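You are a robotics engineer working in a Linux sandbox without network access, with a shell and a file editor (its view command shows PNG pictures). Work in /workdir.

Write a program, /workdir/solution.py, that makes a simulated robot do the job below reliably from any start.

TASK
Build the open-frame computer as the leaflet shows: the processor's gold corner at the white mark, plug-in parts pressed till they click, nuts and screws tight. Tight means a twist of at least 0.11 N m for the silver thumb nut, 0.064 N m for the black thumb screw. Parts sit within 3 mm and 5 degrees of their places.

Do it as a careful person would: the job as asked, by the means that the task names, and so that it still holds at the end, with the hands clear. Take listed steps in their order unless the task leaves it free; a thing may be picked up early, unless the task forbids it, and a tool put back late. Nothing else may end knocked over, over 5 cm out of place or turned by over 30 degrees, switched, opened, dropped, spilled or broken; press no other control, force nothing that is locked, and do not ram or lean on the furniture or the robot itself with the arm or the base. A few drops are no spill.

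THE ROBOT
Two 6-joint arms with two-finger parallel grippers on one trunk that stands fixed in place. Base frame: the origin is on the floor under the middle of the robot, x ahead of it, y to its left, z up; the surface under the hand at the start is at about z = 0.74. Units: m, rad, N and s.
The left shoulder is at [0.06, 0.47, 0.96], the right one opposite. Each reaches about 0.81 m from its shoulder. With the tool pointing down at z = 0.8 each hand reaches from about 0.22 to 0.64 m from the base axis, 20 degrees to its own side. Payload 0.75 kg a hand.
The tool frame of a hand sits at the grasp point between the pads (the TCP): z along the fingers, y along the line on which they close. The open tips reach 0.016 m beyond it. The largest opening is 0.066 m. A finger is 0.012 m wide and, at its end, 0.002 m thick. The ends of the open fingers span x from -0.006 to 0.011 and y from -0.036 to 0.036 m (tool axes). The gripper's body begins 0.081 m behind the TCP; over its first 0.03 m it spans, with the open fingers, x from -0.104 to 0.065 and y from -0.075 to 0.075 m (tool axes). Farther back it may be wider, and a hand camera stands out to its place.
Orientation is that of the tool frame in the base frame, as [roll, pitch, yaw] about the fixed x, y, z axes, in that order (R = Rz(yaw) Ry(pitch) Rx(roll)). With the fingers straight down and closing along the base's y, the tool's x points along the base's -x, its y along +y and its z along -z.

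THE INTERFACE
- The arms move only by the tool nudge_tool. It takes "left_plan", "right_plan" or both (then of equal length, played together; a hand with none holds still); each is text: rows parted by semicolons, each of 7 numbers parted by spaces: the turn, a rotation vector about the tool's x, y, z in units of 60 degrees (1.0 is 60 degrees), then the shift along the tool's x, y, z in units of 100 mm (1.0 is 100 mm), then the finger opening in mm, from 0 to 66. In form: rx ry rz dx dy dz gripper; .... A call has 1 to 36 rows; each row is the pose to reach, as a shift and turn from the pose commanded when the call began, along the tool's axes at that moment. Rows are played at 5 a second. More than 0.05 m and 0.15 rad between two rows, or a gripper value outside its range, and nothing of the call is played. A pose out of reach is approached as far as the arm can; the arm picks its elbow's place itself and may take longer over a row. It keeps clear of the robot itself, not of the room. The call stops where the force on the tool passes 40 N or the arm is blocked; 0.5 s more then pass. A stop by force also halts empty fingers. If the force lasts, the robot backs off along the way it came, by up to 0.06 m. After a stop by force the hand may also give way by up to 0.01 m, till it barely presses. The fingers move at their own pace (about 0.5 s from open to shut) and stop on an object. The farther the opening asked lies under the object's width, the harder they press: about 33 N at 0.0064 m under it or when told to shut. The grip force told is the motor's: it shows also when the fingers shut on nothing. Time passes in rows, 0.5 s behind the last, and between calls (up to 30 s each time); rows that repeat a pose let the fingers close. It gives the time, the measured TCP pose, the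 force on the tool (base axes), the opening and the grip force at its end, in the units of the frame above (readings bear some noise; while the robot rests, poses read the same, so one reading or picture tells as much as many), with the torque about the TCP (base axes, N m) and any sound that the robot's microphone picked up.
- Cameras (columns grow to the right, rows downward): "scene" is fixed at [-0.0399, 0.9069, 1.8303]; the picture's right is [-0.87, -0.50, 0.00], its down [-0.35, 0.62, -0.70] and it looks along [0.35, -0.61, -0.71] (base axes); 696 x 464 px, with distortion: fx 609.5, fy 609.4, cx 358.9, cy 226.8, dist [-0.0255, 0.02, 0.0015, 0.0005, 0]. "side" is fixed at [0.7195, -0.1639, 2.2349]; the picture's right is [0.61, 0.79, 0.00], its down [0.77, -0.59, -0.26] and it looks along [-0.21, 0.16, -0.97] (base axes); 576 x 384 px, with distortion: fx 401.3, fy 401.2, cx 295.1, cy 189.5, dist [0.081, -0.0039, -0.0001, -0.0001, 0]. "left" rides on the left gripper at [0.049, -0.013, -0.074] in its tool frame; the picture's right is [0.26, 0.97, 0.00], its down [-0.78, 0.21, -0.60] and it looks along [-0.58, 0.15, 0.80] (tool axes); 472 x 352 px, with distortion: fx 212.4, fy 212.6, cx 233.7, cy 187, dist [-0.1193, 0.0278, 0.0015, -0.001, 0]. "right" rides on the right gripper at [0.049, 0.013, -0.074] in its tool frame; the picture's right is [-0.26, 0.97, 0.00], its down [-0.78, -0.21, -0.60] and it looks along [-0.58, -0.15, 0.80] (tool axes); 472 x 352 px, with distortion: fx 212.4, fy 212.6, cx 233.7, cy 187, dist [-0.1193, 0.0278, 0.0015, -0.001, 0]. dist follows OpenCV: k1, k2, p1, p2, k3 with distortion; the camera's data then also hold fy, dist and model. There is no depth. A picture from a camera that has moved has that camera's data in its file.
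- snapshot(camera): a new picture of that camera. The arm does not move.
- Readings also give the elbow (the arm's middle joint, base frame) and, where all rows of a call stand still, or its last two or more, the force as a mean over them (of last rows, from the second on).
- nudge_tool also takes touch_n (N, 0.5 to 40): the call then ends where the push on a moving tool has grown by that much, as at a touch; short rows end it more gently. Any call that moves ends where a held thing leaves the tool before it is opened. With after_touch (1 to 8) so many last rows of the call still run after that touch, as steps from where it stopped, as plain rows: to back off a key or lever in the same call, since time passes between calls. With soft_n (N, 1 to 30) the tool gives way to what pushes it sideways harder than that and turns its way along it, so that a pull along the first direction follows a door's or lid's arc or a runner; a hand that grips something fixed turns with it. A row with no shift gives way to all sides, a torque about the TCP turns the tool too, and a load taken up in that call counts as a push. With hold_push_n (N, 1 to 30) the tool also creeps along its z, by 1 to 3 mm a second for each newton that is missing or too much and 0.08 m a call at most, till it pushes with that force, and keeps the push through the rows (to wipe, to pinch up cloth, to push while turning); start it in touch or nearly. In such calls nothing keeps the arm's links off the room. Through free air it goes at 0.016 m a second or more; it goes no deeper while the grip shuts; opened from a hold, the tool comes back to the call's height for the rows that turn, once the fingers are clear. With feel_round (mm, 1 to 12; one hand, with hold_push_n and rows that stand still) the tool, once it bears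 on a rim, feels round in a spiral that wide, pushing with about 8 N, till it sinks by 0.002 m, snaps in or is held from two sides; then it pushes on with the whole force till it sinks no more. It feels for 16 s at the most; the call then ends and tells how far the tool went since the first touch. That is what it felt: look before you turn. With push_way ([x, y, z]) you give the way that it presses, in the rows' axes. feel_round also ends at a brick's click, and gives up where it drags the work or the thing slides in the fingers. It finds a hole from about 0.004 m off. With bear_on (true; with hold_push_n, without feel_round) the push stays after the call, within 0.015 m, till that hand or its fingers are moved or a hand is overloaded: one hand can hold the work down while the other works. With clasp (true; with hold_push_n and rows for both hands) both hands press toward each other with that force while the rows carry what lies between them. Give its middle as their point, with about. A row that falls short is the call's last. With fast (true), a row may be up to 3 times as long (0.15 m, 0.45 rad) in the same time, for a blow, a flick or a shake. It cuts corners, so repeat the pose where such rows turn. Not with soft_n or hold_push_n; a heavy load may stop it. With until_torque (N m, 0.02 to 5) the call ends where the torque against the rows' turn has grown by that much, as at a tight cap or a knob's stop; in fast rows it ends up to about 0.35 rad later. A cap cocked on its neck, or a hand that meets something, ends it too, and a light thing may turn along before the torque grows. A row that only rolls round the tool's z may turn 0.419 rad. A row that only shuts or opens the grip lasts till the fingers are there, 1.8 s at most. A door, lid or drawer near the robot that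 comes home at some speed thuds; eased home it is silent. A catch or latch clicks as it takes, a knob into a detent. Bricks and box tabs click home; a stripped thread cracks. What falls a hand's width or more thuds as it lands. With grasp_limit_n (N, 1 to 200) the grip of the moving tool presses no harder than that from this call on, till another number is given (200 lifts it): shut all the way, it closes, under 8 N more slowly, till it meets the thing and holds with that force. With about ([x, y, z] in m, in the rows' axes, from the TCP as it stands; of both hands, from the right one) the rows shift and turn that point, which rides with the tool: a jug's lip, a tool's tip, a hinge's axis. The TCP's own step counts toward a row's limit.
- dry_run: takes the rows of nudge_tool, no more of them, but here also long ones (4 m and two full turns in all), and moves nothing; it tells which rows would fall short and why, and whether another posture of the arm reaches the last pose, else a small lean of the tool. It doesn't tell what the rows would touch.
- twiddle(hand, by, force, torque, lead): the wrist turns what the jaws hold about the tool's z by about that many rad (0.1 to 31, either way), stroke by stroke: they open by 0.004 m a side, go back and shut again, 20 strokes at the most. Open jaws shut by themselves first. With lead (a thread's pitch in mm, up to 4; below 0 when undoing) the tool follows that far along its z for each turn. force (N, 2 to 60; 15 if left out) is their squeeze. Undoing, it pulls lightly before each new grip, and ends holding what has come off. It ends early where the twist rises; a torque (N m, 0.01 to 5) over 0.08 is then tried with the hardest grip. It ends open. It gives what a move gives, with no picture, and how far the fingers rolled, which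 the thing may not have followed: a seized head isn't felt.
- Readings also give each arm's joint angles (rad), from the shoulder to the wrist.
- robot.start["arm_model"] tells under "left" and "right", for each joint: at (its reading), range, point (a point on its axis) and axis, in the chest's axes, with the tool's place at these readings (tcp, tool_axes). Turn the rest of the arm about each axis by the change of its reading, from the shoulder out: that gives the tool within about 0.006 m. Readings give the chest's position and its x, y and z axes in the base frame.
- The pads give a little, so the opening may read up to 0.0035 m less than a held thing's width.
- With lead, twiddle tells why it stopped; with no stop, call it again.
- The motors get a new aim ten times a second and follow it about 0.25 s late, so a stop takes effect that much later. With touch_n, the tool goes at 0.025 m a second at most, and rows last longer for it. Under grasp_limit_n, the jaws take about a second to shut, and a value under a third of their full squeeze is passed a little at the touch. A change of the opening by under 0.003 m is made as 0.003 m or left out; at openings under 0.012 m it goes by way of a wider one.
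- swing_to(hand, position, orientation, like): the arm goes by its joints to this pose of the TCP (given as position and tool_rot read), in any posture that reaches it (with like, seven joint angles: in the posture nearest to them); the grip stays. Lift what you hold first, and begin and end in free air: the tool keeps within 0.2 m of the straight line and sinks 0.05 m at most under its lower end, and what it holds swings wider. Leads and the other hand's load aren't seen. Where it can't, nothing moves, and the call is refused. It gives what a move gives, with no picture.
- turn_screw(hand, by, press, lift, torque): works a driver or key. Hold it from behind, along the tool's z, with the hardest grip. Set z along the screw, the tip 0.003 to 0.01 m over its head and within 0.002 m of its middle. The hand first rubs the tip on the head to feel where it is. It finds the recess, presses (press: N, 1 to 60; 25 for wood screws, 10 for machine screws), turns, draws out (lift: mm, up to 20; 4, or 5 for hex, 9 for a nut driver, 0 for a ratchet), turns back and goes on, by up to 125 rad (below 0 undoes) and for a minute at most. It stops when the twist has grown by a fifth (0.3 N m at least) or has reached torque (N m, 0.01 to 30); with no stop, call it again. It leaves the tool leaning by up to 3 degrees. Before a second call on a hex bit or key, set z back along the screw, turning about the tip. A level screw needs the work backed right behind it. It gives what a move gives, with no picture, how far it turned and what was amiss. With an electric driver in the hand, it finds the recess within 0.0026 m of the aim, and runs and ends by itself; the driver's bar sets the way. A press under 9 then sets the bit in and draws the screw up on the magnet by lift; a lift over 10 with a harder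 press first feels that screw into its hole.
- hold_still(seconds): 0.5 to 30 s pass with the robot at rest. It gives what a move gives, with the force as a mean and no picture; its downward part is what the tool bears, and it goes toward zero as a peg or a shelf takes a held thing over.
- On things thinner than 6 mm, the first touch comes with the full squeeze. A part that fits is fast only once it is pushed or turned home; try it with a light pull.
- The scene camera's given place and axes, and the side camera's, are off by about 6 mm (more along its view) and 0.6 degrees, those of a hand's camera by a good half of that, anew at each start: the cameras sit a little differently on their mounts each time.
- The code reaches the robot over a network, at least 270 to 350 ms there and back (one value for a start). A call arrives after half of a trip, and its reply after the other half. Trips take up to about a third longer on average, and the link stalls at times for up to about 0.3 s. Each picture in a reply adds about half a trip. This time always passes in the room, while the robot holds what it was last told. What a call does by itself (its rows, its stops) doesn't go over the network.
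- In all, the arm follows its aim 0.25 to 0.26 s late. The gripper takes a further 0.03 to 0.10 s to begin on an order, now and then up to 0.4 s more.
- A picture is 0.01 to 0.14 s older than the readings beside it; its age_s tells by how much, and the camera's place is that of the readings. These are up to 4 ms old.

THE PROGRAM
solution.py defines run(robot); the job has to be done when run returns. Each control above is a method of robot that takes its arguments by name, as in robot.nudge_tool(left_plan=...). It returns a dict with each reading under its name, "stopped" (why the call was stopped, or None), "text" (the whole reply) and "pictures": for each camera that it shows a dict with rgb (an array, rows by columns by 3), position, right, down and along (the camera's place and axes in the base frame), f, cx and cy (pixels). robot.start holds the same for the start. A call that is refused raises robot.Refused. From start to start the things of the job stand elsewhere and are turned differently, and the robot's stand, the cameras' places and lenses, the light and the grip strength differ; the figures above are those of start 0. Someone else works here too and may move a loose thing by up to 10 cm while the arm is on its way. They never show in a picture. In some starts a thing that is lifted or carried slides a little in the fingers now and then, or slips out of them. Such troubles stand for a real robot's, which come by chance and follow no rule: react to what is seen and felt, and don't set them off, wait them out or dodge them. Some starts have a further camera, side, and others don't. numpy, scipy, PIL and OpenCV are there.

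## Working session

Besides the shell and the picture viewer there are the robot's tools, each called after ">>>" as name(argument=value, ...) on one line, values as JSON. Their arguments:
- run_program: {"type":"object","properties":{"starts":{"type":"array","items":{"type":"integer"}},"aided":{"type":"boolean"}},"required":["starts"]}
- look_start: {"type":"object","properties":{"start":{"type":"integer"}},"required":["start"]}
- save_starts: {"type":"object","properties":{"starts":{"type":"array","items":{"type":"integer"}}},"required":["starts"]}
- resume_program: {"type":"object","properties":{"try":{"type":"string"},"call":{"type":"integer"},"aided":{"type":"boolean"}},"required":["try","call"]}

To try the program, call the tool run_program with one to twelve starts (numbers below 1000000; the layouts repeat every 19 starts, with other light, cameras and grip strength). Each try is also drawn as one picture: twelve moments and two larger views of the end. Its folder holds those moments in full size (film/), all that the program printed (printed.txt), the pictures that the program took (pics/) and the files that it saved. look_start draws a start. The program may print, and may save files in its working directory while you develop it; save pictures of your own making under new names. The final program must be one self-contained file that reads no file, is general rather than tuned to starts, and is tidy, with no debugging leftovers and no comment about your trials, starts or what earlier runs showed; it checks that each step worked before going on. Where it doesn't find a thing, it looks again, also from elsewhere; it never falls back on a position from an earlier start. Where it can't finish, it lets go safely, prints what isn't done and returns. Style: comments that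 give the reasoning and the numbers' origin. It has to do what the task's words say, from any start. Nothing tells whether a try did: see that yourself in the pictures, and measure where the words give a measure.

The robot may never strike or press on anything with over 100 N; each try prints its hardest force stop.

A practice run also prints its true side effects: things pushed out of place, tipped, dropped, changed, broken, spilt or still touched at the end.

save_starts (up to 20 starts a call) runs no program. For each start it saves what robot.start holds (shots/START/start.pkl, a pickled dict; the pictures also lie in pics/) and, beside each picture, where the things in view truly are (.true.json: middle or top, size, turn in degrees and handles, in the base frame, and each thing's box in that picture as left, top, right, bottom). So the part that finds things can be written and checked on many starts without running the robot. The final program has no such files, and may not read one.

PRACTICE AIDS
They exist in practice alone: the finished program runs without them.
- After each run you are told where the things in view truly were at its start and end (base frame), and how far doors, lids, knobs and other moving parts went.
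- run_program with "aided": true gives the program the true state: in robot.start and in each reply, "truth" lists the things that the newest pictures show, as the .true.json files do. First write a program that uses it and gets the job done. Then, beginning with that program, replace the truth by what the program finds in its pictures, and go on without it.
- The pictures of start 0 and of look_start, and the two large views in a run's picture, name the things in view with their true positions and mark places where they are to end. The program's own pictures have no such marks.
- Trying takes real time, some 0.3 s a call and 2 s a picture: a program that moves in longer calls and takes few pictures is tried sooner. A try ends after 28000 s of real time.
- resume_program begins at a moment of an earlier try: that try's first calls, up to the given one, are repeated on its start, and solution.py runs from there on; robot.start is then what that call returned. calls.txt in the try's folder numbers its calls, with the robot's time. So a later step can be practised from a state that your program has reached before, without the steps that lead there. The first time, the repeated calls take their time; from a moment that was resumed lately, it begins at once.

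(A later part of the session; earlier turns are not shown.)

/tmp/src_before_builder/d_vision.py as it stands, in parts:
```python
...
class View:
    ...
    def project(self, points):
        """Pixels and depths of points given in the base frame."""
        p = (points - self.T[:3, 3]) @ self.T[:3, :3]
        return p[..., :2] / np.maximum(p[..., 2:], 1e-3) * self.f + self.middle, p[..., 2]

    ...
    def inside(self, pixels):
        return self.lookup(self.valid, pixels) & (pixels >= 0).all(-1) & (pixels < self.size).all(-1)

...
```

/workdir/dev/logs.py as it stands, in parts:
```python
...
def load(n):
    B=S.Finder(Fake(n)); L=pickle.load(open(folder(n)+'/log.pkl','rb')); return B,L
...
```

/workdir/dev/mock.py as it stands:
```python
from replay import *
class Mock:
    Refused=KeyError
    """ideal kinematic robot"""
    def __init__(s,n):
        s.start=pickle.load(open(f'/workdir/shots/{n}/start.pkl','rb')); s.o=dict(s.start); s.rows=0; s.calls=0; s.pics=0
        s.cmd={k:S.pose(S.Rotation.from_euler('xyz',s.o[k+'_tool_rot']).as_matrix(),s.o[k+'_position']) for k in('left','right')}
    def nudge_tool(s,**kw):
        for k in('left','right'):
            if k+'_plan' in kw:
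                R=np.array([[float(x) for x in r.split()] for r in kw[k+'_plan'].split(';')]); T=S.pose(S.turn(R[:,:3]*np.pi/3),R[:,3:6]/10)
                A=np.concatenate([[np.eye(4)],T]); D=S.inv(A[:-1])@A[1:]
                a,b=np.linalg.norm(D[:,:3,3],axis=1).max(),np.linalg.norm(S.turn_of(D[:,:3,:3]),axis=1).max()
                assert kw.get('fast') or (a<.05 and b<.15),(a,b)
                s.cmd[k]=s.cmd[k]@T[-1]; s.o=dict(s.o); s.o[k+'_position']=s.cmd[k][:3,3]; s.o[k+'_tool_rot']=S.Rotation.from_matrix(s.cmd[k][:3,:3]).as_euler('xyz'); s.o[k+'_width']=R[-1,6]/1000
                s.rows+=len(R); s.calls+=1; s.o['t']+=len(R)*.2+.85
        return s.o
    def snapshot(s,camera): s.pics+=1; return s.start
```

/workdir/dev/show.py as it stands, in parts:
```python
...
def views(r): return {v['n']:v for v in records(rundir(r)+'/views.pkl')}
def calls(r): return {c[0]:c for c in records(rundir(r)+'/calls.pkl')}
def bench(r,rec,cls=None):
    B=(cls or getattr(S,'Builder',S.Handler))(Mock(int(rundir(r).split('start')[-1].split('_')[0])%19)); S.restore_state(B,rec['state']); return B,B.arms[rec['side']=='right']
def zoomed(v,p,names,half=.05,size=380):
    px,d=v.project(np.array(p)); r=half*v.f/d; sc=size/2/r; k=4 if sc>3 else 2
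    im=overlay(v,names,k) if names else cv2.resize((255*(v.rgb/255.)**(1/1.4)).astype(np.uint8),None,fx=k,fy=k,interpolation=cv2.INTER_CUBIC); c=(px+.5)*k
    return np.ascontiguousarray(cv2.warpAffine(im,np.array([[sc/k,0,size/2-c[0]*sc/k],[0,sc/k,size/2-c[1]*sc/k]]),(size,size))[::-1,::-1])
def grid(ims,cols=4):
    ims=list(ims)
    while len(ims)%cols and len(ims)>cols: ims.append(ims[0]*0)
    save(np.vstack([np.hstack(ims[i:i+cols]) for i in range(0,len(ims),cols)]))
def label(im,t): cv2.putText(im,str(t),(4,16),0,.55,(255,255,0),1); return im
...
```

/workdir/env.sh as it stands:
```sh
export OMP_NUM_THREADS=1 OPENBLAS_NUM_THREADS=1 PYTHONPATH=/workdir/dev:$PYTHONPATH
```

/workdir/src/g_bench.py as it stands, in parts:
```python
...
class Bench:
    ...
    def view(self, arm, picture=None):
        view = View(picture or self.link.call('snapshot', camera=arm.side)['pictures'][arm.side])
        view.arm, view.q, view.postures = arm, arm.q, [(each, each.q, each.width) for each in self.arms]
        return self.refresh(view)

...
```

```bash
cd /workdir; cut -c1-230 runs/017_start7/log.txt | grep -v "settle\|fits"
```

```text
15 50 seek graphics card 0 0.426 0.253 0 [0.561 -0.225 0.789] [-0.39 0.002 0.921]
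17 64 seek graphics card 1 0.433 0.208 1 [0.561 -0.225 0.79] [-0.389 0.003 0.921]
17 64 seek cooler 0 0.389 0.106 0 [0.574 0.409 0.78] [0.886 -0.082 -0.456]
19 80 seek cooler 1 0.442 0.14 1 [0.574 0.409 0.779] [0.884 -0.065 -0.463]
20 91 MARK surveyed
20 91 LEG socket frame right 1.25 True [-0.007 -0.13 -0.992] [0.002 0.131 -0.991] [0.352 -0.011 0.764] [-0.002 -0.001 1] True
22 94 confirm socket frame 0.517 283
29 108 shut 53.2 54
31 110 lifted 53.2 [0.265 -0.095 -0.817 -0.035 -0.439 -0.019]
31 110    truth red socket frame 110 [0.363 -0.253 0.778] -90 0 [0.774 0.781]
31 110    truth red socket frame 110 [0.362 -0.254 0.778] -90 0 [0.774 0.781]
31 110    truth open computer frame 30.1 [0.407 0.01 0.801] -90 0 [0.74 0.863]
31 110    truth open computer frame 30.1 [0.407 0.01 0.801] -90 0 [0.74 0.863]
35 126 looked [[0.7 111] [0.6 294.9]]
35 126 over [0.1 0.2 42.6] 1.28 [-2.7 -3.6 -1.1] 53.2
42 139 looked [[0.6 121.8]]
42 139 hover [0 3.1 18.3] 0.724 [3.2 6.4 -1.4] 53.2
48 152 down [-0.8 -0.6 10.8] 0.124 [-3.4 -4.1 -0.7] 53.2
50 152 looked [[0.5 120.6] [0.4 292.5]]
50 152 seen [-0.8 -0.2 10.4] 0.442 [-3.4 -4.1 -0.7] 53.2
50 152    truth red socket frame 152 [0.354 -0.013 0.779] 90 0 [0.775 0.782]
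50 152    truth red socket frame 152 [0.354 -0.013 0.779] 90 0 [0.775 0.782]
51 156 slid [-0.4 -0.4 -1.2] 0.173 [-0.1 -1.4 -0.4] 53.2
53 156 looked [[0.4 119.8] [0.4 284.7]]
53 156 home? [-0.729 -0.089 -0.843] 0.286 [-0.1 -1.4 -0.4] 53.2
58 164 looked [[0.5 164.4] [0.4 278.2]]
58 164 DONE [-0.1 0.6 -1.9] 1.29
58 164    truth red socket frame 164 [0.355 -0.013 0.767] 90 0 [0.764 0.77]
58 164    truth red socket frame 164 [0.355 -0.013 0.767] 90 0 [0.764 0.77]
59 167 MARK socket frame
59 167 real 296
66 186 small [0.603 0.402 0.365 0.351 0.341 0.275] [0.288 -0.214 0.747] [-0.127 0.025 0.992] [0.128 0.014 0.992] [0.292 -0.215 0.753] -90 0
66 186 LEG nut 1 right 0.72 True [-0.128 -0.014 -0.992] [0.003 0.001 -1] [0.352 -0.055 0.776] [0.001 -0.003 1] True
68 194 confirm nut 1 0.412 33
76 210 shut 16.8 17.4
78 212 lifted 16.8 [-1 -0.1 -1 0.1 -1.2 0]
78 212    truth silver thumb nut 212 [0.294 -0.213 0.776] -91 2 [0.769 0.784]
78 212    truth silver thumb nut 212 [0.251 -0.272 0.749] -92 90 [0.736 0.761]
82 222 looked [[0.4 10.7] [0.5 47.1]]
82 222 over [1.1 1 37.2] 3.4 [0.8 1.1 -0.8] 16.8
89 234 looked [[0.4 12]]
89 234 hover [-2 0.6 9.8] 0.529 [2.2 4 -3] 16.8
92 241 down [-0.3 -0.1 4] 0.133 [3 4.3 -0.2] 16.8
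94 241 looked [[0.5 18.7] [0.7 47.9]]
94 241 seen [-0.2 0.1 3.5] 2.13 [3 4.3 -0.2] 16.8
94 241    truth silver thumb nut 241 [0.355 -0.056 0.781] -18 0 [0.774 0.788]
94 241    truth silver thumb nut 241 [0.251 -0.272 0.749] -92 90 [0.736 0.761]
95 245 slid [0 0.5 3.5] 0.142 [3.7 7.2 1.7] 16.8
97 245 looked [[0.6 19.6] [0.7 47.9]]
97 245 home? [-0 0.4 3.2] 2.02 [3.7 7.2 1.7] 16.8
100 248 looked [[0.6 19.6] [0.7 47.9]]
100 248 twist right [-0.008 -0.038 -0.999] [-0.2 -0.5 20.3] [1 0.8 1.3 -0 1.1 -0.4]
101 266   * twiddle None fingers rolled: 2.985 / strokes: 3
103 266 looked [[0 0] [0.5 66.4]]
103 266 twiddled [0.1 0.5 4.3] 0.289
103 266    truth silver thumb nut 266 [0.355 -0.056 0.781] 170 0 [0.774 0.788]
103 266    truth silver thumb nut 266 [0.251 -0.272 0.749] -92 90 [0.736 0.761]
103 266 tool [-0.009 -0.038 -0.999] [0.2 0.9 19.9] [1 0.8 1.3 -0 1.1 3]
104 290   * twiddle the arm has no room for the strokes fingers rolled: 0.052 / strokes: 3 / stopped: the arm has no room for the strokes
106 290 looked [[0 0] [0.6 44.7]]
106 290 twiddled [0 0.6 4] 1.01
106 290    truth silver thumb nut 290 [0.355 -0.056 0.781] 169 0 [0.774 0.788]
106 290    truth silver thumb nut 290 [0.251 -0.272 0.749] -92 90 [0.736 0.761]
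106 290 tool [-0.029 -0.022 -0.999] [0.6 0.4 20.2] [1 0.8 1.3 -0 1.1 3.1]
107 343   * twiddle the grip shut on nothing fingers rolled: 0.017 / strokes: 1 / stopped: the grip shut on nothing
109 343 looked [[0 0] [0.6 60.4]]
109 343 twiddled [0.3 0.5 3.9] 1.57
109 343    truth silver thumb nut 343 [0.355 -0.056 0.781] 159 0 [0.774 0.788]
109 343    truth silver thumb nut 343 [0.251 -0.272 0.749] -92 90 [0.736 0.761]
109 343 tool [-0.033 -0.023 -0.999] [9.2 -2.7 12.4] [0.9 0.8 1.3 -0 1.1 3.1]
110 347   * twiddle the jaws are shut, and hold nothing fingers rolled: 0.0 / strokes: 0 / stopped: the jaws are shut, and hold nothing
112 347 looked [[0 0] [0.6 55.6]]
112 347 twiddled [0.5 0.5 4.2] 1.82
112 347    truth silver thumb nut 347 [0.355 -0.056 0.781] 158 0 [0.774 0.788]
112 347    truth silver thumb nut 347 [0.251 -0.272 0.749] -92 90 [0.736 0.761]
112 347 tool [-0.029 -0.026 -0.999] [8.9 -2.6 12.3] [0.9 0.8 1.3 -0 1.1 3.1]
113 394   * twiddle the grip shut on nothing fingers rolled: 0.0 / strokes: 0 / stopped: the grip shut on nothing
115 394 looked [[0 0] [0.6 55.9]]
115 394 twiddled [0.7 0.4 4.1] 2.1
115 394    truth silver thumb nut 394 [0.355 -0.056 0.781] 150 0 [0.774 0.788]
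115 394    truth silver thumb nut 394 [0.251 -0.272 0.749] -92 90 [0.736 0.761]
115 394 tool [-0.073 -0.012 -0.997] [11.1 -1 11.6] [0.9 0.8 1.2 0 1.1 3.1]
118 397 looked [[0.3 24.5] [0.6 55.4]]
118 397 DONE [0.5 0.4 3.8] 2.34
118 397    truth silver thumb nut 397 [0.355 -0.056 0.781] 149 0 [0.774 0.788]
118 397    truth silver thumb nut 397 [0.251 -0.272 0.749] -92 90 [0.736 0.761]
119 400 MARK nut 1
119 400 real 590
126 421 small [0.419 0.404 0.396 0.387 0.368 0.355] [0.242 -0.275 0.753] [1 0.005 0.005] [0.956 0.294 0.005] [0.251 -0.272 0.749] -92 90
126 421 LEG nut 2 right 3.53 True [-0.672 -0.21 -0.711] [0.709 0.004 -0.706] [0.351 0.034 0.776] [-0.002 -0.001 1] True
128 431 confirm nut 2 0.223 43.2
135 444 shut 16.6 17.4
137 445 lifted 16.4 [0.7 -0.2 -0.5 0 1.5 0.1]
137 445    truth silver thumb nut 445 [0.355 -0.056 0.781] 149 0 [0.774 0.788]
137 445    truth silver thumb nut 445 [0.248 -0.274 0.769] -77 91 [0.756 0.781]
141 457 looked [[0.4 19] [0.2 23.4]]
141 457 over [4 3.6 38.4] 2.33 [-1.9 -9 0.6] 16
146 465 looked [[0.6 32.7]]
146 465 hover [0.1 -0.7 10.2] 1.03 [0 -3 -0.6] 16.2
147 469 down [-0.3 -1.3 2.7] 0.438 [1.3 2.2 1.4] 16.2
149 469 looked [[0.6 31.6] [0.1 23]]
149 469 seen [-1 -1.2 2] 2.36 [1.3 2.2 1.4] 16.2
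149 469    truth silver thumb nut 469 [0.355 -0.056 0.781] 149 0 [0.774 0.788]
149 469    truth silver thumb nut 469 [0.355 0.031 0.782] -139 179 [0.775 0.789]
150 473 slid [-0.9 -1.3 -1.9] 0.517 [0.7 -2.3 -0.5] 16.2
152 473 looked [[0.6 33.6] [0.2 26.5]]
152 473 home? [-0.9 -1.2 -1.7] 1.17 [0.7 -2.3 -0.5] 16.2
157 480 looked [[0.5 39.1] [0.4 44.3]]
160 490 confirm nut 2 0.456 54.1
168 505 twist left [-0.005 0.02 -1] [-0.6 -0.7 18.6] [-1 0.8 1.2 0 1.1 1.1]
169 535   * twiddle the twist at the wrist rose to the torque asked for fingers rolled: 0.454 / strokes: 2 / stopped: the twist at the wrist rose to the torque asked for
171 535 looked [[0 0] [0.5 67.2]]
171 535 twiddled [0.3 -0.2 -1.4] 1.97
171 535    truth silver thumb nut 535 [0.355 -0.056 0.781] 149 0 [0.774 0.788]
171 535    truth silver thumb nut 535 [0.355 0.031 0.777] -144 180 [0.77 0.784]
171 535 tool [-0.008 0.029 -1] [-3.6 -3.5 22.3] [-1 0.8 1.2 0 1.1 1.5]
174 539 looked [[0.5 58.3] [0 0]]
174 539 DONE [0.2 -0.3 -1.2] 2.09
174 539    truth silver thumb nut 539 [0.355 -0.056 0.781] 149 0 [0.774 0.788]
174 539    truth silver thumb nut 539 [0.355 0.031 0.777] -144 180 [0.77 0.784]
175 541 MARK nut 2
175 541 real 763
```

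```bash
cd /workdir; cut -c1-200 runs/017_start4/log.txt | grep -v "settle\|fits\|looked\|truth" | tail -n +5; cat > /tmp/t2.py <<'E'
from show import *
for r in ('17_7','17_4'):
  C=calls(r)
  for n,c in C.items():
    if c[1]=='twiddle':
        side=c[2]['hand']; p=C[n-1][3] if 't' in C[n-1][3] else [C[k][3] for k in range(n-1,0,-1) if C[k][1]!='snapshot'][0]
        print(r,n,c[2]['by'],p[side+'_joint angles'],c[3][side+'_joint angles'],c[3][side+'_width'],c[3][side+'_wrist_torque'])
print(calls('17_7')[101][3]['text'])
print(pickle.load(open('/workdir/shots/0/start.pkl','rb'))['arm_model']['right'])
E
. ./env.sh; python3 /tmp/t2.py
```

```text
20 89 MARK surveyed
20 89 LEG socket frame right 1.15 True [0.013 -0.124 -0.992] [0.001 0.13 -0.991] [0.357 -0.014 0.764] [-0 0 1] True
22 93 confirm socket frame 0.505 293
27 102 shut 53.1 54
29 103 lifted 53.1 [0.181 0.041 0.059 0.45 -0.655 0.146]
30 107   * nudge_tool stopped in row 7 (right hand): the held thing left the tool; the commanded pose is now the measured one stopped in row 7 (right hand): the held thing left the tool; the commanded
30 107 y + 27)))
    ~~~~~~~^^^^^^^^^^^^^^^^^^^^^^^^^^^^^^^^^^^^^^^^^^^^^^
  File "solution.py", line 1334, in go
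    self.follow(arm, path, speeds, opening)
    ~~~~~~~~~~~^^^^^^^^^^^^^^^^^^^^^^^^^^^^
  File "solution.py", line 1328, in follow
    arm.play(rows, opening)
    ~~~~~~~~^^^^^^^^^^^^^^^
  File "solution.py", line 1103, in play
    raise Stopped(self.reply['stopped'])
<run_path>.Stopped: stopped in row 7 (right hand): the held thing left the tool; the commanded pose is now the measured one

34 112 MARK socket frame
34 112 real 217
40 124 small [0.628 0.414 0.405 0.394 0.39 0.389] [0.267 -0.209 0.746] [0.019 0.018 1] [-0.021 -0.015 1] [0.267 -0.209 0.753] -107 0
40 124 LEG nut 1 right 0.766 True [-0.082 -0.065 -0.994] [-0.091 0.094 -0.991] [0.356 -0.057 0.776] [-0 0 1] True
42 130 confirm nut 1 0.455 40.8
49 143 shut 16.2 17.4
51 145 lifted 16.2 [0.3 0.3 0.8 0 1.6 -0]
55 156 over [1.4 -0.2 34.9] 0.735 [3.1 4 -0.7] 16.2
61 166 hover [-0.9 0.2 10.6] 0.207 [2.4 3.5 -1.6] 16.2
62 170 down [-0 0.3 4.8] 0.298 [-1.7 -2 -0.3] 16.2
64 170 seen [0.2 0.2 4.6] 0.785 [-1.7 -2 -0.3] 16.2
65 174 slid [0.2 0.3 4.5] 0.295 [-2.1 -3.3 4] 16.2
67 174 home? [0.2 0.3 4.4] 0.425 [-2.1 -3.3 4] 16.2
70 177 twist right [-0.071 0.068 -0.995] [0.5 -1 21.3] [0.9 0.7 1.3 0.1 1 1.6]
71 205   * twiddle the arm has no room for the strokes fingers rolled: 1.1 / strokes: 4 / stopped: the arm has no room for the strokes
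73 205 twiddled [-0.7 0.3 2.2] 2.13
73 205 tool [-0.079 0.089 -0.993] [2.9 -0.4 23.4] [0.9 0.7 1.4 0.1 1 3.1]
74 242   * twiddle the arm has no room for the strokes fingers rolled: 1.484 / strokes: 4 / stopped: the arm has no room for the strokes
76 242 twiddled [-0.7 -0.1 1.7] 3.1
76 242 tool [-0.08 0.082 -0.993] [1.9 -0.1 24.9] [0.9 0.7 1.4 0.1 1 2.5]
77 266   * twiddle the arm has no room for the strokes fingers rolled: 0.052 / strokes: 3 / stopped: the arm has no room for the strokes
79 266 twiddled [-0.9 0.3 1.6] 2.71
79 266 tool [-0.096 0.096 -0.991] [2.8 -1.2 25.3] [0.9 0.7 1.3 0.1 1 3.1]
80 340   * twiddle the arm has no room for the strokes fingers rolled: 0.035 / strokes: 3 / stopped: the arm has no room for the strokes
82 340 twiddled [-1.2 0.2 1.9] 2.72
82 340 tool [-0.108 0.106 -0.988] [3.2 1.4 11.4] [0.9 0.8 1.3 0.2 1 3.1]
83 376   * twiddle the force on the tool changed by as much as was asked; the commanded pose is now the measured one stopped: the force on the tool changed by as much as was asked; the commanded pose 
85 376 twiddled [-1.4 0.3 1.6] 2.52
85 376 tool [-0.14 0.122 -0.983] [6.4 -0.1 25.4] [0.9 0.8 1.3 0.2 1.1 3.1]
88 380 DONE [-1.2 0.4 1.6] 2.46
89 382 MARK nut 1
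89 382 real 557
95 400 small [0.562 0.497 0.449 0.42 0.419 0.383] [0.255 -0.285 0.742] [0.254 0.162 0.953] [-0.3 -0.031 0.953] [0.253 -0.286 0.748] -5 14
95 400 LEG nut 2 right 1.84 True [-0.216 -0 -0.976] [0.003 0.501 -0.865] [0.356 0.032 0.776] [-0.001 -0.001 1] True
97 408 confirm nut 2 0.423 41.9
104 419 shut 16.6 17.4
106 421 lifted 16.6 [-0.4 0 1.5 -0 0.1 -0]
111 441 over [-0.7 0.1 33.9] 0.732 [-3.7 -4.8 -0.7] 16.6
115 448 hover [0.7 1.3 12.1] 0.649 [1.9 3.4 -0.3] 16.6
116 452 down [-0.2 -0.7 3.3] 0.301 [-2.6 -1.4 -1.2] 16.4
118 452 seen [-0.3 0.6 2.8] 3.33 [-2.6 -1.4 -1.2] 16.4
119 456 slid [-0.3 -0 2.8] 0.228 [1.7 4.8 2.4] 16.4
121 456 home? [-0.4 -0.6 2.2] 1.73 [1.7 4.8 2.4] 16.4
129 476 confirm nut 2 0.377 42.5
137 493 twist left [-0.006 -0.007 -1] [-0.1 1.2 18.6] [-1 0.8 1.2 -0 1.1 -0.5]
138 503   * twiddle None fingers rolled: 3.002 / strokes: 2
140 503 twiddled [-0.1 -0.1 3.2] 0.533
140 503 tool [-0.007 -0.009 -1] [0.1 -0.2 19.5] [-1 0.8 1.2 -0 1.1 2.5]
141 595   * twiddle the grip shut on nothing fingers rolled: 0.035 / strokes: 2 / stopped: the grip shut on nothing
143 595 twiddled [0.1 -0.4 3.7] 1.2
143 595 tool [0.003 0.007 -1] [-12.5 -7.3 1.4] [-1 0.8 1.2 0 1.1 3.1]
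144 598   * twiddle the jaws are shut, and hold nothing fingers rolled: 0.0 / strokes: 0 / stopped: the jaws are shut, and hold nothing
146 598 twiddled [-0.3 -1.1 -0.4] 2.04
146 598 tool [0.003 0.01 -1] [-12.1 -6.2 5.5] [-1 0.8 1.2 0 1.1 3.1]
147 601   * twiddle the jaws are shut, and hold nothing fingers rolled: 0.0 / strokes: 0 / stopped: the jaws are shut, and hold nothing
149 601 twiddled [0.1 -0.8 4.4] 0.408
149 601 tool [-0.012 0.024 -1] [-13.9 -2.1 0.7] [-1 0.8 1.2 0 1.1 3.1]
150 604   * twiddle the jaws are shut, and hold nothing fingers rolled: 0.0 / strokes: 0 / stopped: the jaws are shut, and hold nothing
152 604 twiddled [0.2 -0.8 4.3] 1.19
152 604 tool [-0.013 0.023 -1] [-14 -1.9 0.8] [-1 0.8 1.2 -0 1.1 3.1]
155 608 DONE [0.3 -0.8 4.2] 1.43
156 610 MARK nut 2
156 610 real 822
17_7 101 3 [0.97, 0.768, 0.0, 1.3, -0.044, 1.1, -0.358] [0.972, 0.773, 0.0, 1.288, -0.044, 1.103, 3.033] 0.0276 [0.08, -0.09, 0.1]
17_7 104 6 [0.972, 0.773, 0.0, 1.288, -0.044, 1.103, 3.033] [0.962, 0.771, 0.0, 1.292, -0.016, 1.101, 3.058] 0.0164 [-0.27, -0.07, 0.1]
17_7 107 12 [0.962, 0.771, 0.0, 1.292, -0.016, 1.101, 3.058] [0.942, 0.796, 0.0, 1.274, -0.014, 1.096, 3.054] 0.0348 [-0.13, -0.01, -0.01]
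17_7 110 25 [0.942, 0.796, 0.0, 1.274, -0.014, 1.096, 3.054] [0.944, 0.794, 0.0, 1.274, -0.017, 1.096, 3.06] 0.0342 [0.06, -0.19, -0.09]
17_7 113 25 [0.944, 0.794, 0.0, 1.274, -0.017, 1.096, 3.06] [0.927, 0.813, 0.0, 1.241, 0.026, 1.127, 3.063] 0.0348 [-0.13, -0.08, -0.17]
17_7 169 3 [0.991, 0.827, 0.0, 1.206, -0.009, 1.1, -1.068] [0.998, 0.829, 0.0, 1.187, -0.009, 1.124, -1.503] 0.066 [0.09, 0.06, -0.11]
17_4 71 3 [0.927, 0.737, 0.0, 1.346, 0.089, 1.044, 1.642] [0.918, 0.735, 0.0, 1.353, 0.112, 1.03, 3.056] 0.0176 [-0.2, -0.15, 0.14]
17_4 74 6 [0.918, 0.735, 0.0, 1.353, 0.112, 1.03, 3.056] [0.92, 0.735, 0.0, 1.349, 0.106, 1.038, 2.454] 0.0172 [0.16, -0.2, 0.05]
17_4 77 12 [0.92, 0.735, 0.0, 1.349, 0.106, 1.038, 2.454] [0.909, 0.735, 0.0, 1.351, 0.131, 1.04, 3.061] 0.0176 [-0.06, -0.21, -0.04]
17_4 80 25 [0.909, 0.735, 0.0, 1.351, 0.131, 1.04, 3.061] [0.906, 0.768, 0.0, 1.34, 0.154, 1.021, 3.051] 0.0155 [-0.17, 0.02, 0.06]
17_4 83 25 [0.906, 0.768, 0.0, 1.34, 0.154, 1.021, 3.051] [0.885, 0.752, 0.0, 1.325, 0.19, 1.065, 3.067] 0.0659 [-0.01, -0.1, -0.02]
17_4 138 3 [0.967, 0.806, 0.0, 1.225, 0.016, 1.121, 0.466] [0.967, 0.805, 0.0, 1.225, 0.016, 1.114, -2.531] 0.0275 [-0.04, -0.14, 0.09]
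17_4 141 6 [0.967, 0.805, 0.0, 1.225, 0.016, 1.114, -2.531] [1.002, 0.841, 0.0, 1.218, -0.003, 1.094, -3.068] 0.0424 [-0.14, 0.1, -0.22]
17_4 144 12 [1.002, 0.841, 0.0, 1.218, -0.003, 1.094, -3.068] [1.002, 0.841, 0.0, 1.218, -0.003, 1.094, -3.07] 0.042 [-0.16, 0.16, -0.36]
17_4 147 25 [1.002, 0.841, 0.0, 1.218, -0.003, 1.094, -3.07] [0.998, 0.841, 0.0, 1.218, -0.002, 1.115, -3.072] 0.0384 [0.07, 0.62, -0.26]
17_4 150 25 [0.998, 0.841, 0.0, 1.218, -0.002, 1.115, -3.072] [0.997, 0.84, 0.0, 1.22, 0.002, 1.115, -3.074] 0.0384 [0.02, 0.62, -0.34]
t: 265.7
left_position: [0.3167, 0.0507, 0.8505]
left_tool_rot: [-2.075, 0.015, -3.065]
left_contact_force: [0.6, 0.7, 0.1]
left_mean force: [0.04, 0.14, -0.36]
left_wrist_torque: [-0.01, -0.02, 0.01]
left_width: 0.066
left_grasp_force: 0.0
left_joint angles: [0.792, 0.461, 0.0, 2.128, 2.087, 0.702, -1.04]
left_elbow: [0.1909, 0.3371, 1.202]
right_position: [0.355, -0.0514, 0.7924]
right_tool_rot: [3.105, 0.03, 1.1]
right_contact_force: [-3.4, -5.4, 0.7]
right_mean force: [-3.48, -5.28, 0.2]
right_wrist_torque: [0.08, -0.09, 0.1]
right_width: 0.0276
right_grasp_force: 0.0
right_joint angles: [0.972, 0.773, 0.0, 1.288, -0.044, 1.103, 3.033]
right_elbow: [0.202, -0.262, 1.1329]
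chest position: [0.0, 0.0001, 0.96]
chest axes: [[1.0, 0.0, 0.0], [0.0, 1.0, 0.0], [0.0, 0.0, 1.0]]
fingers rolled: 2.985
strokes: 3
{'at': [0.89186, 0.21415, 0.0, 1.47463, -0.00087, 1.47376, 0.88698], 'range': [[-3.05433, 3.05433], [-1.81514, 1.22173], [0.0, 0.0], [0.03491, 3.10669], [-3.05433, 3.05433], [-1.8326, 2.19911], [-3.05433, 3.05433]], 'point': [[0.06, -0.47, -0.048], [0.06, -0.47, 0.0], [0.06, -0.47, 0.0], [0.1366, -0.3751, 0.2805], [0.2613, -0.2205, 0.2569], [0.3237, -0.1432, 0.2452], [0.3223, -0.145, 0.1405]], 'axis': [[0.0, 0.0, 1.0], [-0.7783, 0.6279, 0.0], [0.0, 0.0, 0.0], [-0.7783, 0.6279, 0.0], [0.6236, 0.7729, -0.1177], [-0.7783, 0.6278, -0.0009], [-0.0125, -0.0169, -0.9998]], 'slides': [False, False, False, False, False, False, False], 'tcp': [0.3212, -0.1466, 0.0455], 'tool_axes': [[-0.9999, -0.0042, 0.0117], [-0.0044, 0.9998, -0.0169], [-0.0117, -0.0169, -0.9998]]}
```

```bash
cd /workdir; f(){ cut -c1-210 runs/017_start$1/log.txt | grep -v "settle\|fits\|looked\|^    \|^  File\|^$" | awk '/MARK surveyed/{p=1} p'; }; f 0; echo ----; f 10
```

```text
18 83 MARK surveyed
18 83 LEG graphics card right 6.37 False [-0.075 0.103 -0.992] [0.065 0.003 -0.998] [0.332 -0.569 0.816] [0 -1 0] False
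20 93 confirm graphics card 0.457 388
30 119 shut 6.3 1.5
30 119    truth graphics card 119 [0.605 -0.262 0.765] -96 90 [0.745 0.785]
30 119 (step)
<run_path>.Trouble: the fingers do not hold the part
31 120 MARK graphics card
31 120 real 238
37 133 small [0.343 0.339 0.296 0.287 0.278 0.207] [0.32 -0.391 0.75] [0.975 0.137 0.175] [-0.532 -0.828 0.175] [0.316 -0.407 0.753] 117 90
37 133 LEG screw 1 right 3.99 True [0.227 0.536 -0.813] [-0.012 0.708 -0.706] [0.456 -0.124 0.863] [-0.002 0.001 1] True
39 138 confirm screw 1 0.46 31.5
49 156 shut 3 14
49 156    truth black thumb screw 156 [0.249 -0.35 0.753] 53 90 [0.744 0.762]
49 156    truth black thumb screw 156 [0.307 -0.397 0.753] 150 89 [0.745 0.761]
49 156 (step)
<run_path>.Trouble: the fingers do not hold the part
50 157 MARK screw 1
50 157 real 297
56 173 small [0.371 0.318 0.314 0.301 0.286 0.273] [0.305 -0.403 0.754] [0.994 -0.002 -0.112] [0.794 0.598 -0.112] [0.307 -0.397 0.753] 150 89
56 173 Traceback (most recent call last):
<run_path>.Trouble: no way to take the screw to its place
57 179 MARK screw 2
57 179 real 325
----
31 149 MARK surveyed
31 149 LEG graphics card right 0.922 True [0.001 0.373 -0.928] [0 0.383 -0.924] [0.443 -0.018 0.759] [0.001 -0 1] True
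34 159 confirm graphics card 0.571 341
41 172 shut 36.6 36.6
43 174 lifted 36.6 [0 -1.5 0.8 0.8 -0.2 -0.4]
43 174    truth graphics card 174 [0.517 -0.3 0.819] -90 0 [0.766 0.873]
43 174    truth graphics card 174 [0.517 -0.3 0.819] -90 0 [0.766 0.873]
47 186 over [-3.6 -0.2 37.8] 1.12 [-4.1 -3.8 -5.6] 36.6
56 200 hover [0 0.8 12.2] 0.275 [3.4 2.3 -3.5] 36.6
57 205 down [0.9 -2 3.3] 0.282 [-4.8 -3.7 -1.8] 36.6
59 205 seen [0.8 -2.1 3.4] 0.326 [-4.8 -3.7 -1.8] 36.6
59 205    truth graphics card 205 [0.46 -0.042 0.816] -90 0 [0.763 0.869]
59 205    truth graphics card 205 [0.46 -0.042 0.816] -90 0 [0.763 0.869]
60 209 slid [1.5 -1.1 0.5] 0.358 [4.4 4.3 2.6] 36.6
61 212   * nudge_tool None heard: snap
61 212 press 6.5 [0.6 -1.1 -0.7] [2.5 2.3 9.1]
66 217 DONE [0.972 -0.72 -0.236] 0.629
66 217    truth graphics card 217 [0.461 -0.041 0.812] -90 0 [0.759 0.865]
66 217    truth graphics card 217 [0.461 -0.041 0.812] -90 0 [0.759 0.865]
67 221 MARK graphics card
67 221 real 396
73 236 small [0.475 0.465 0.215 0.177 0.135 0.099] [0.293 -0.33 0.747] [-0.137 -0.05 0.989] [0.136 0.052 0.989] [0.296 -0.33 0.759] -90 0
73 236 LEG screw 1 right 0.524 True [-0.256 -0.275 -0.927] [0.001 0.259 -0.966] [0.452 -0.127 0.864] [-0.001 0.001 1] True
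75 243 confirm screw 1 0.644 27.8
81 254 shut 12.5 14
83 256 lifted 12.5 [-2.3 -0.1 0.4 0 -4.5 -0]
83 256    truth black thumb screw 256 [0.296 -0.33 0.781] -89 3 [0.769 0.793]
83 256    truth black thumb screw 256 [0.269 -0.364 0.753] 73 91 [0.745 0.762]
88 273 over [1 -1.1 38.5] 2.29 [4.4 2.4 -0.7] 12.5
93 283 hover [0.2 -0.7 15.2] 0.0855 [6.1 3.7 -1.8] 12.5
94 287 down [-0.9 -2.5 5.2] 0.534 [-4.5 -2.4 -2.6] 12.5
96 287 seen [-0.6 -0.9 5.5] 1.79 [-4.5 -2.4 -2.6] 12.5
96 287    truth black thumb screw 287 [0.452 -0.129 0.872] 120 0 [0.86 0.883]
96 287    truth black thumb screw 287 [0.269 -0.364 0.753] 73 91 [0.745 0.762]
97 290 slid [-0.6 -0.5 5.6] 0.169 [-1.6 0.9 -0.7] 12.5
99 290 home? [-0.4 -0.7 5.4] 0.972 [-1.6 0.9 -0.7] 12.5
107 307 confirm screw 1 0.647 31
111 314 twist right [0.011 -0.015 -1] [-0.4 1.1 30.2] [0.7 0.7 1.2 -0.1 1.3 1.5]
112 341   * twiddle the twist at the wrist rose to the torque asked for fingers rolled: 0.279 / strokes: 2 / stopped: the twist at the wrist rose to the torque asked for
114 341 twiddled [0 -0.8 3.9] 1.53
114 341    truth black thumb screw 341 [0.453 -0.129 0.872] 104 0 [0.86 0.883]
114 341    truth black thumb screw 341 [0.269 -0.364 0.753] 73 91 [0.745 0.762]
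114 341 tool [0.014 -0.011 -1] [0.1 1.4 30.2] [0.7 0.7 1.2 -0.1 1.3 2.8]
117 345 DONE [-0.1 -0.8 3.8] 1.68
117 345    truth black thumb screw 345 [0.453 -0.129 0.872] 104 0 [0.86 0.883]
117 345    truth black thumb screw 345 [0.269 -0.364 0.753] 73 91 [0.745 0.762]
118 348 MARK screw 1
118 348 real 566
124 362 small [0.276 0.274 0.234 0.186 0.178 0.173] [0.253 -0.374 0.756] [0.986 -0.128 -0.109] [0.752 0.65 -0.109] [0.269 -0.364 0.753] 73 91
124 362 Traceback (most recent call last):
<run_path>.Trouble: no way to take the screw to its place
125 369 MARK screw 2
125 369 real 593
```

```bash
cd /workdir; f(){ cut -c1-210 runs/017_start$1/log.txt | grep -v "settle\|fits\|looked\|^    \|^  File\|^$" | awk '/MARK socket/{p=1} p' | uniq; }; f 1; echo ----; f 16
```

```text
94 244 MARK socket frame
94 244 real 433
94 244 LEG cooler left 12.6 False [0.084 -0.019 -0.996] [0 0 -1] [0.402 0.459 0.862] [0 0 -1] False
96 256 confirm cooler 0.438 344
105 272 shut 34.3 34
108 276 swing [[0.6 -39.8] [0.6 -39.8] [0.3 -68.8] [0.6 -39.8] [0.2 -17.8] [0.3 -68.8]]
108 276 lifted 34.3 [2 0 -1.5 -0 -39.8 -0]
108 276    truth cooler fan 276 [0.425 0.277 0.792] -88 0 [0.746 0.838]
108 276    truth tower cooler 276 [0.592 0.29 0.866] 79 140 [0.796 0.937]
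108 276 LEG cooler left 12 False [0.01 -0.006 -1] [-0.401 -0.498 -0.769] [0.318 0.435 0.862] [0 0 -1] True
117 298 confirm cooler 0.42 379
117 298    truth cooler fan 298 [0.425 0.277 0.792] -88 0 [0.746 0.838]
117 298    truth tower cooler 298 [0.308 0.423 0.801] 141 180 [0.74 0.862]
118 300 MARK down cooler
118 300 LEG cooler left 7.66 False [-0.297 0.238 -0.925] [0.036 0.923 -0.383] [0.316 0.405 0.789] [0 1 0] True
120 306 confirm cooler 0.503 450
125 315 shut 43.7 44
127 317 lifted 43.7 [0.667 -0.281 -0.896 -0.284 -0.235 -0.051]
127 317    truth cooler fan 317 [0.425 0.277 0.792] -88 0 [0.746 0.838]
127 317    truth tower cooler 317 [0.309 0.422 0.823] 141 180 [0.762 0.884]
136 337 confirm cooler 0.389 415
136 337    truth cooler fan 337 [0.425 0.277 0.792] -88 0 [0.746 0.838]
136 337    truth tower cooler 337 [0.327 0.467 0.79] 3 90 [0.736 0.843]
137 338 MARK down cooler
137 338 LEG cooler left 2.26 True [0.119 -0.264 -0.957] [0.005 -0.966 -0.259] [0.359 -0.113 0.767] [0.001 0 1] True
140 350 confirm cooler 0.429 329
147 364 shut 43.7 44
149 366 lifted 43.7 [-0.185 -0.294 0.067 0.141 0.017 0.247]
149 366    truth cooler fan 366 [0.425 0.277 0.792] -88 0 [0.746 0.838]
149 366    truth tower cooler 366 [0.331 0.468 0.811] 5 90 [0.757 0.865]
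155 385 over [-1.6 -4.1 38.8] 1.14 [-3.3 0.6 -2.8] 43.7
160 393 hover [0.6 -2 6.8] 1.05 [1.7 -1.1 -4.3] 43.7
165 404 down [0.4 1 2.4] 0.487 [-2.2 2.4 0.5] 43.7
167 404 seen [0.1 -0 1.3] 0.268 [-2.2 2.4 0.5] 43.7
167 404    truth cooler fan 404 [0.425 0.277 0.792] -88 0 [0.746 0.838]
167 404    truth tower cooler 404 [0.34 -0.112 0.828] -90 0 [0.767 0.889]
168 408 slid [0 0.3 1.2] 0.208 [-2.7 2.2 0.8] 43.7
169 410 press 6.5 [-0.1 -0.3 1.2] [-0.4 0.1 6]
170 412 press 11 [-0 0.1 1.1] [4.1 -5.8 13.5]
171 415   * nudge_tool None heard: snap
171 415 press 15.5 [-0.026 0.75 -0.446] [2.3 -2.7 21.5]
176 420 DONE [0.1 -0.345 -0.476] 0.617
176 420    truth cooler fan 420 [0.425 0.277 0.792] -88 0 [0.746 0.838]
176 420    truth tower cooler 420 [0.34 -0.112 0.827] -90 0 [0.766 0.888]
177 423 MARK cooler
177 423 real 694
177 423 LEG fan left 1.35 True [0.033 -0.493 -0.87] [0.011 -0.494 -0.869] [0.324 -0.114 0.826] [0.005 0.006 1] True
179 432 confirm fan 0.656 262
185 444 shut 24.2 25
187 445 lifted 24.2 [0.887 -0.487 0.863 -0.025 -0.148 -0.552]
187 445    truth cooler fan 445 [0.428 0.277 0.819] -88 1 [0.773 0.865]
192 460 over [4.3 -6.3 90.4] 1.58 [-5.1 12.1 8.1] 24.2
196 471   * nudge_tool stopped in row 6 (left hand): the force on the tool passed its limit at 40 N (the readings are from after the stop); the commanded pose is now the measured one stopped in row 6 (left hand
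196 471 e "solution.py", line 1358, in slide
<run_path>.Stopped: stopped in row 6 (left hand): the force on the tool passed its limit at 40 N (the readings are from after the stop); the commanded pose is now the measured one
----
82 216 MARK socket frame
82 216 real 374
82 216 LEG cooler left 16.7 False [0.219 0.003 -0.976] [0 0 -1] [0.424 0.525 0.862] [0 0 -1] False
85 229 confirm cooler 0.363 280
90 238 shut 34.2 34
91 241   * nudge_tool stopped in row 5 (left hand): the held thing left the tool; the commanded pose is now the measured one stopped in row 5 (left hand): the held thing left the tool; the commanded pose is now
91 241    truth cooler fan 241 [0.42 0.37 0.792] -84 0 [0.746 0.838]
91 241    truth tower cooler 241 [0.599 0.35 0.778] -91 106 [0.726 0.83]
91 241 ~~~~~~~^^^^^^^^^^^^^^^^^^^^^^^^^^^^^^^^^^^^^^^^^^^^
<run_path>.Stopped: stopped in row 5 (left hand): the held thing left the tool; the commanded pose is now the measured one
```

```bash
cd /workdir; . ./env.sh; sed -n '/LEG graphics/,/shut/p' runs/017_start0/log.txt | cut -c1-200; sed -n '/LEG fan/,$p' runs/017_start1/log.txt | cut -c1-200 | grep -v truth | head -30;  python3 dev/show.py 17_0:20,22,26,30 "graphics card" 0
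```

```text
18 83 LEG graphics card right 6.37 False [-0.075 0.103 -0.992] [0.065 0.003 -0.998] [0.332 -0.569 0.816] [0 -1 0] False
20 93 confirm graphics card 0.457 388
22 97 fits [[0.4 331]]
22 97 settle [-1.2 0.9 -1.4] [0.361 0.251 0.034]
24 100 fits [[0.4 268.8]]
24 100 settle [-1.4 1 -3.9] [-0.048 -0.022 0.292]
25 103 settle [-1.9 0.6 -3.2] [-0.157 0.247 -0.028]
26 105 settle [-2.2 0.4 -3] [0.066 0.365 -0.069]
27 108 settle [-2.1 0.4 -3] [-0.172 0.489 0.219]
28 110 settle [-2.2 0.2 -2.8] [-0.052 0.368 -0.018]
29 112 settle [-1.9 0.2 -3.2] [0.001 0.484 -0.007]
30 119 shut 6.3 1.5
177 423 LEG fan left 1.35 True [0.033 -0.493 -0.87] [0.011 -0.494 -0.869] [0.324 -0.114 0.826] [0.005 0.006 1] True
179 432 confirm fan 0.656 262
181 435 fits [[0.7 119.6]]
181 435 settle [1.3 -2.1 -2.1] [-0.735 0.041 -0.247]
182 438 settle [0.947 -0.2 0.578] [-0.215 -0.278 -0.183]
184 441 fits [[0.6 115]]
184 441 settle [0.2 0.6 -1.1] [-0.104 0.334 0.269]
185 444 shut 24.2 25
187 445 lifted 24.2 [0.887 -0.487 0.863 -0.025 -0.148 -0.552]
192 460 looked [[0.5 208.9] [0.7 121.8]]
192 460 over [4.3 -6.3 90.4] 1.58 [-5.1 12.1 8.1] 24.2
194 465 fits [[0.5 36] [0.2 119.6]]
194 465 settle [-1.7 7.8 -50.7] [5.3 1.6 -0.3]
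195 469 settle [-0.9 9 -50.3] [5.5 2.1 -0.2]
196 471   * nudge_tool stopped in row 6 (left hand): the force on the tool passed its limit at 40 N (the readings are from after the stop); the commanded pose is now the measured one stopped in row 6 
196 471 e "solution.py", line 1358, in slide
    self.follow(arm, path, speed, opening, wobble)
    ~~~~~~~~~~~^^^^^^^^^^^^^^^^^^^^^^^^^^^^^^^^^^^
  File "solution.py", line 1328, in follow
    arm.play(rows, opening)
    ~~~~~~~~^^^^^^^^^^^^^^^
  File "solution.py", line 1103, in play
    raise Stopped(self.reply['stopped'])
<run_path>.Stopped: stopped in row 6 (left hand): the force on the tool passed its limit at 40 N (the readings are from after the stop); the commanded pose is now the measured one
```

View /tmp/a.png

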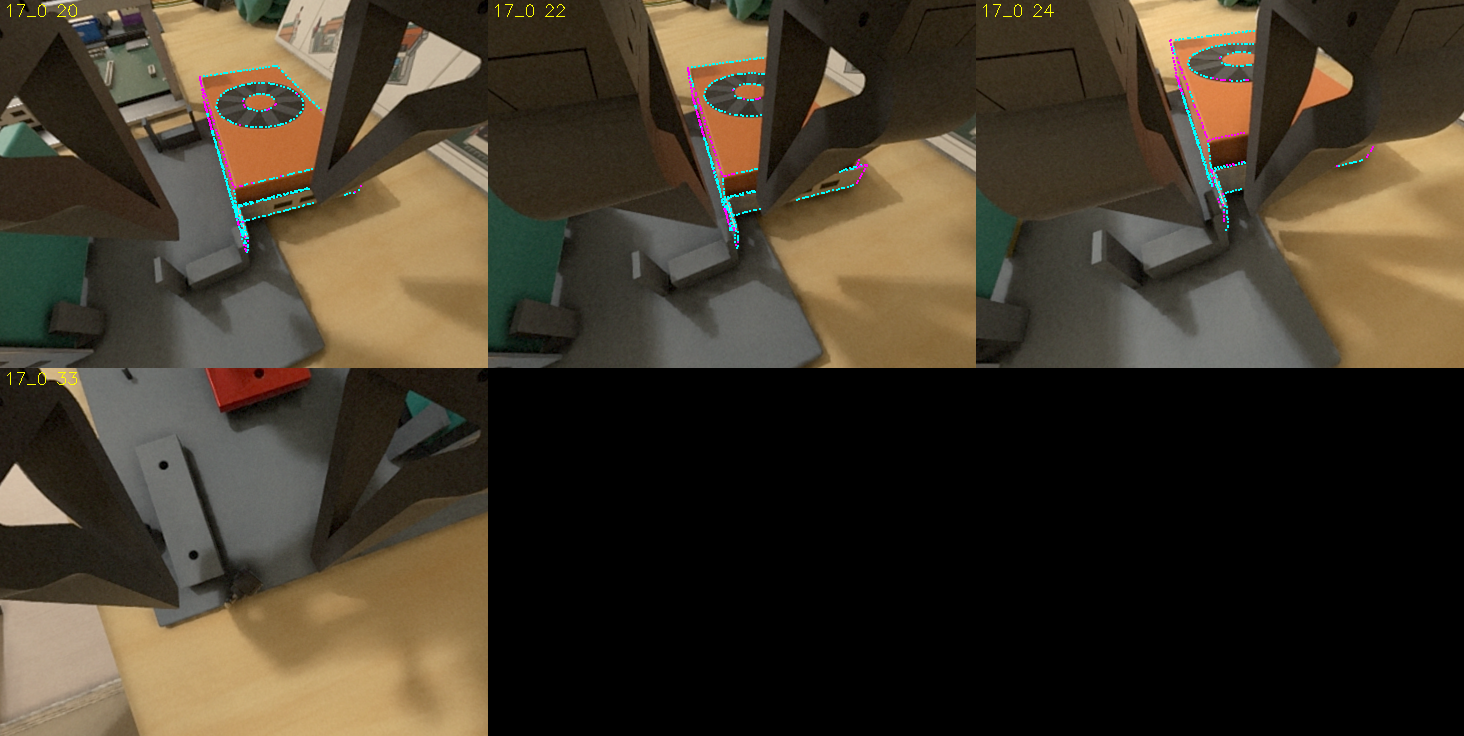

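```bash
cd /workdir; . ./env.sh; ls runs/017_start1/film; python3 dev/show.py 17_1:187,191,192,194 "fan,cooler,frame" 0; python3 - <<'E'
import cv2,numpy as np,glob
a=cv2.imread('/tmp/a.png'); fs=sorted(glob.glob('/workdir/runs/017_start1/film/*')); 
ims=[cv2.resize(cv2.imread(f),(488,368)) for f in fs[-2:]]
a[368:,488:976]=ims[0]; a[368:,976:]=ims[1]; cv2.imwrite('/tmp/a.png',a)
E
python3 - <<'E'
from show import *
C=calls('17_1')
for n in range(186,197):
    c=C[n]
    if c[1]!='snapshot': r=c[3]; print(n,r['t'],r['left_position'],r['left_contact_force'],r['left_joint angles'],r['right_position'],r['right_contact_force'])
E
```

```text
00_0s.png
01_37s.png
02_65s.png
03_107s.png
04_132s.png
05_160s.png
06_200s.png
07_237s.png
08_286s.png
09_347s.png
10_408s.png
11_471s.png
186 445.3 [0.4243, 0.2815, 0.8697] [3.2, -0.3, -1.5] [0.258, 0.271, 0.0, 1.974, 0.637, 0.848, -1.723] [0.2239, -0.1155, 0.91] [0.2, 0.4, -0.6]
188 450.4 [0.4239, 0.2817, 0.8694] [2.7, 1.1, -1.3] [0.258, 0.271, 0.0, 1.974, 0.635, 0.848, -1.719] [0.3034, -0.4693, 1.1244] [0.1, 0.2, 2.1]
189 456.5 [0.3207, -0.1155, 0.9827] [-5.1, 12.1, 8.1] [1.087, 0.724, 0.0, 0.822, 0.237, 1.091, -0.553] [0.3032, -0.4693, 1.1233] [-0.3, 0.5, 1.8]
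190 459.7 [0.3208, -0.1158, 0.9827] [-4.6, 8.7, 6.9] [1.087, 0.724, 0.0, 0.82, 0.236, 1.093, -0.553] [0.2837, -0.2057, 0.9711] [-3.0, -0.7, -2.8]
193 464.9 [0.3206, -0.1175, 0.9817] [-2.8, 7.5, 17.8] [1.075, 0.67, 0.0, 0.953, 0.314, 0.948, -0.625] [0.284, -0.205, 0.9723] [-3.2, -0.9, -1.4]
195 469.0 [0.3197, -0.1188, 0.9813] [-5.9, 10.2, 32.1] [1.079, 0.67, 0.0, 0.958, 0.311, 0.937, -0.628] [0.2843, -0.2049, 0.9727] [-1.6, -0.6, -1.3]
196 470.8 [0.3188, -0.1199, 0.9806] [-3.2, 4.7, -1.5] [1.08, 0.674, 0.0, 0.953, 0.312, 0.939, -0.625] [0.2846, -0.2048, 0.9728] [-0.8, 0.2, 0.0]
```

View /tmp/a.png

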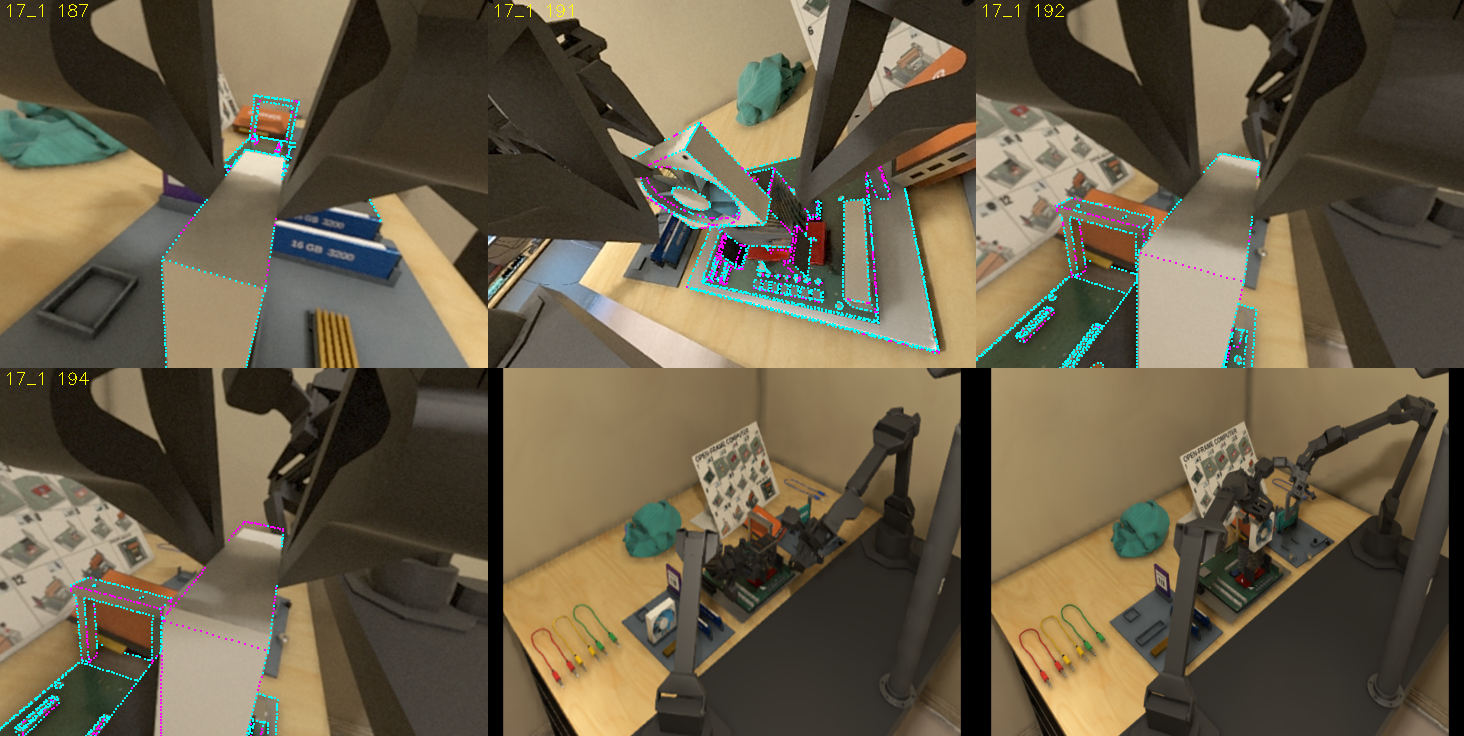

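```bash
cd /workdir; . ./env.sh; cat > dev/small.py <<'E'
"""close views of nuts and screws, with the truth"""
from show import *
def closeups(r,maxd=.17):
    C=calls(r); out=[]
    for n,rec in views(r).items():
        if n not in C or C[n][1]!='snapshot': continue
        B,arm=bench(r,rec); v=B.view(arm,rec['pic'])
        for t in C[n][3].get('truth') or []:
            if 'thumb' in t['name']:
                px,d=v.project(np.array(t['centre']))
                if d<maxd and v.inside(px): out.append((n,B,v,t,d))
    return out
if __name__=='__main__':
    ims=[]
    for spec in sys.argv[1].split('+'):
        r,ns=spec.split(':'); ns=[int(x) for x in ns.split(',')]
        for n,B,v,t,d in closeups(r):
            if n in ns and sys.argv[2] in t['name']: ims.append(label(zoomed(v,t['centre'],[],.022,250),f"{r} {n} t{t['tilt']} {d*1e3:.0f}"))
    grid(ims,6)
E
python3 dev/small.py 17_7:62,64,66,68,122,124,126,128,130,133,137,140,141,149,171+17_4:91,93,95,97,99,102,106 nut
```

```text
(no output)
```

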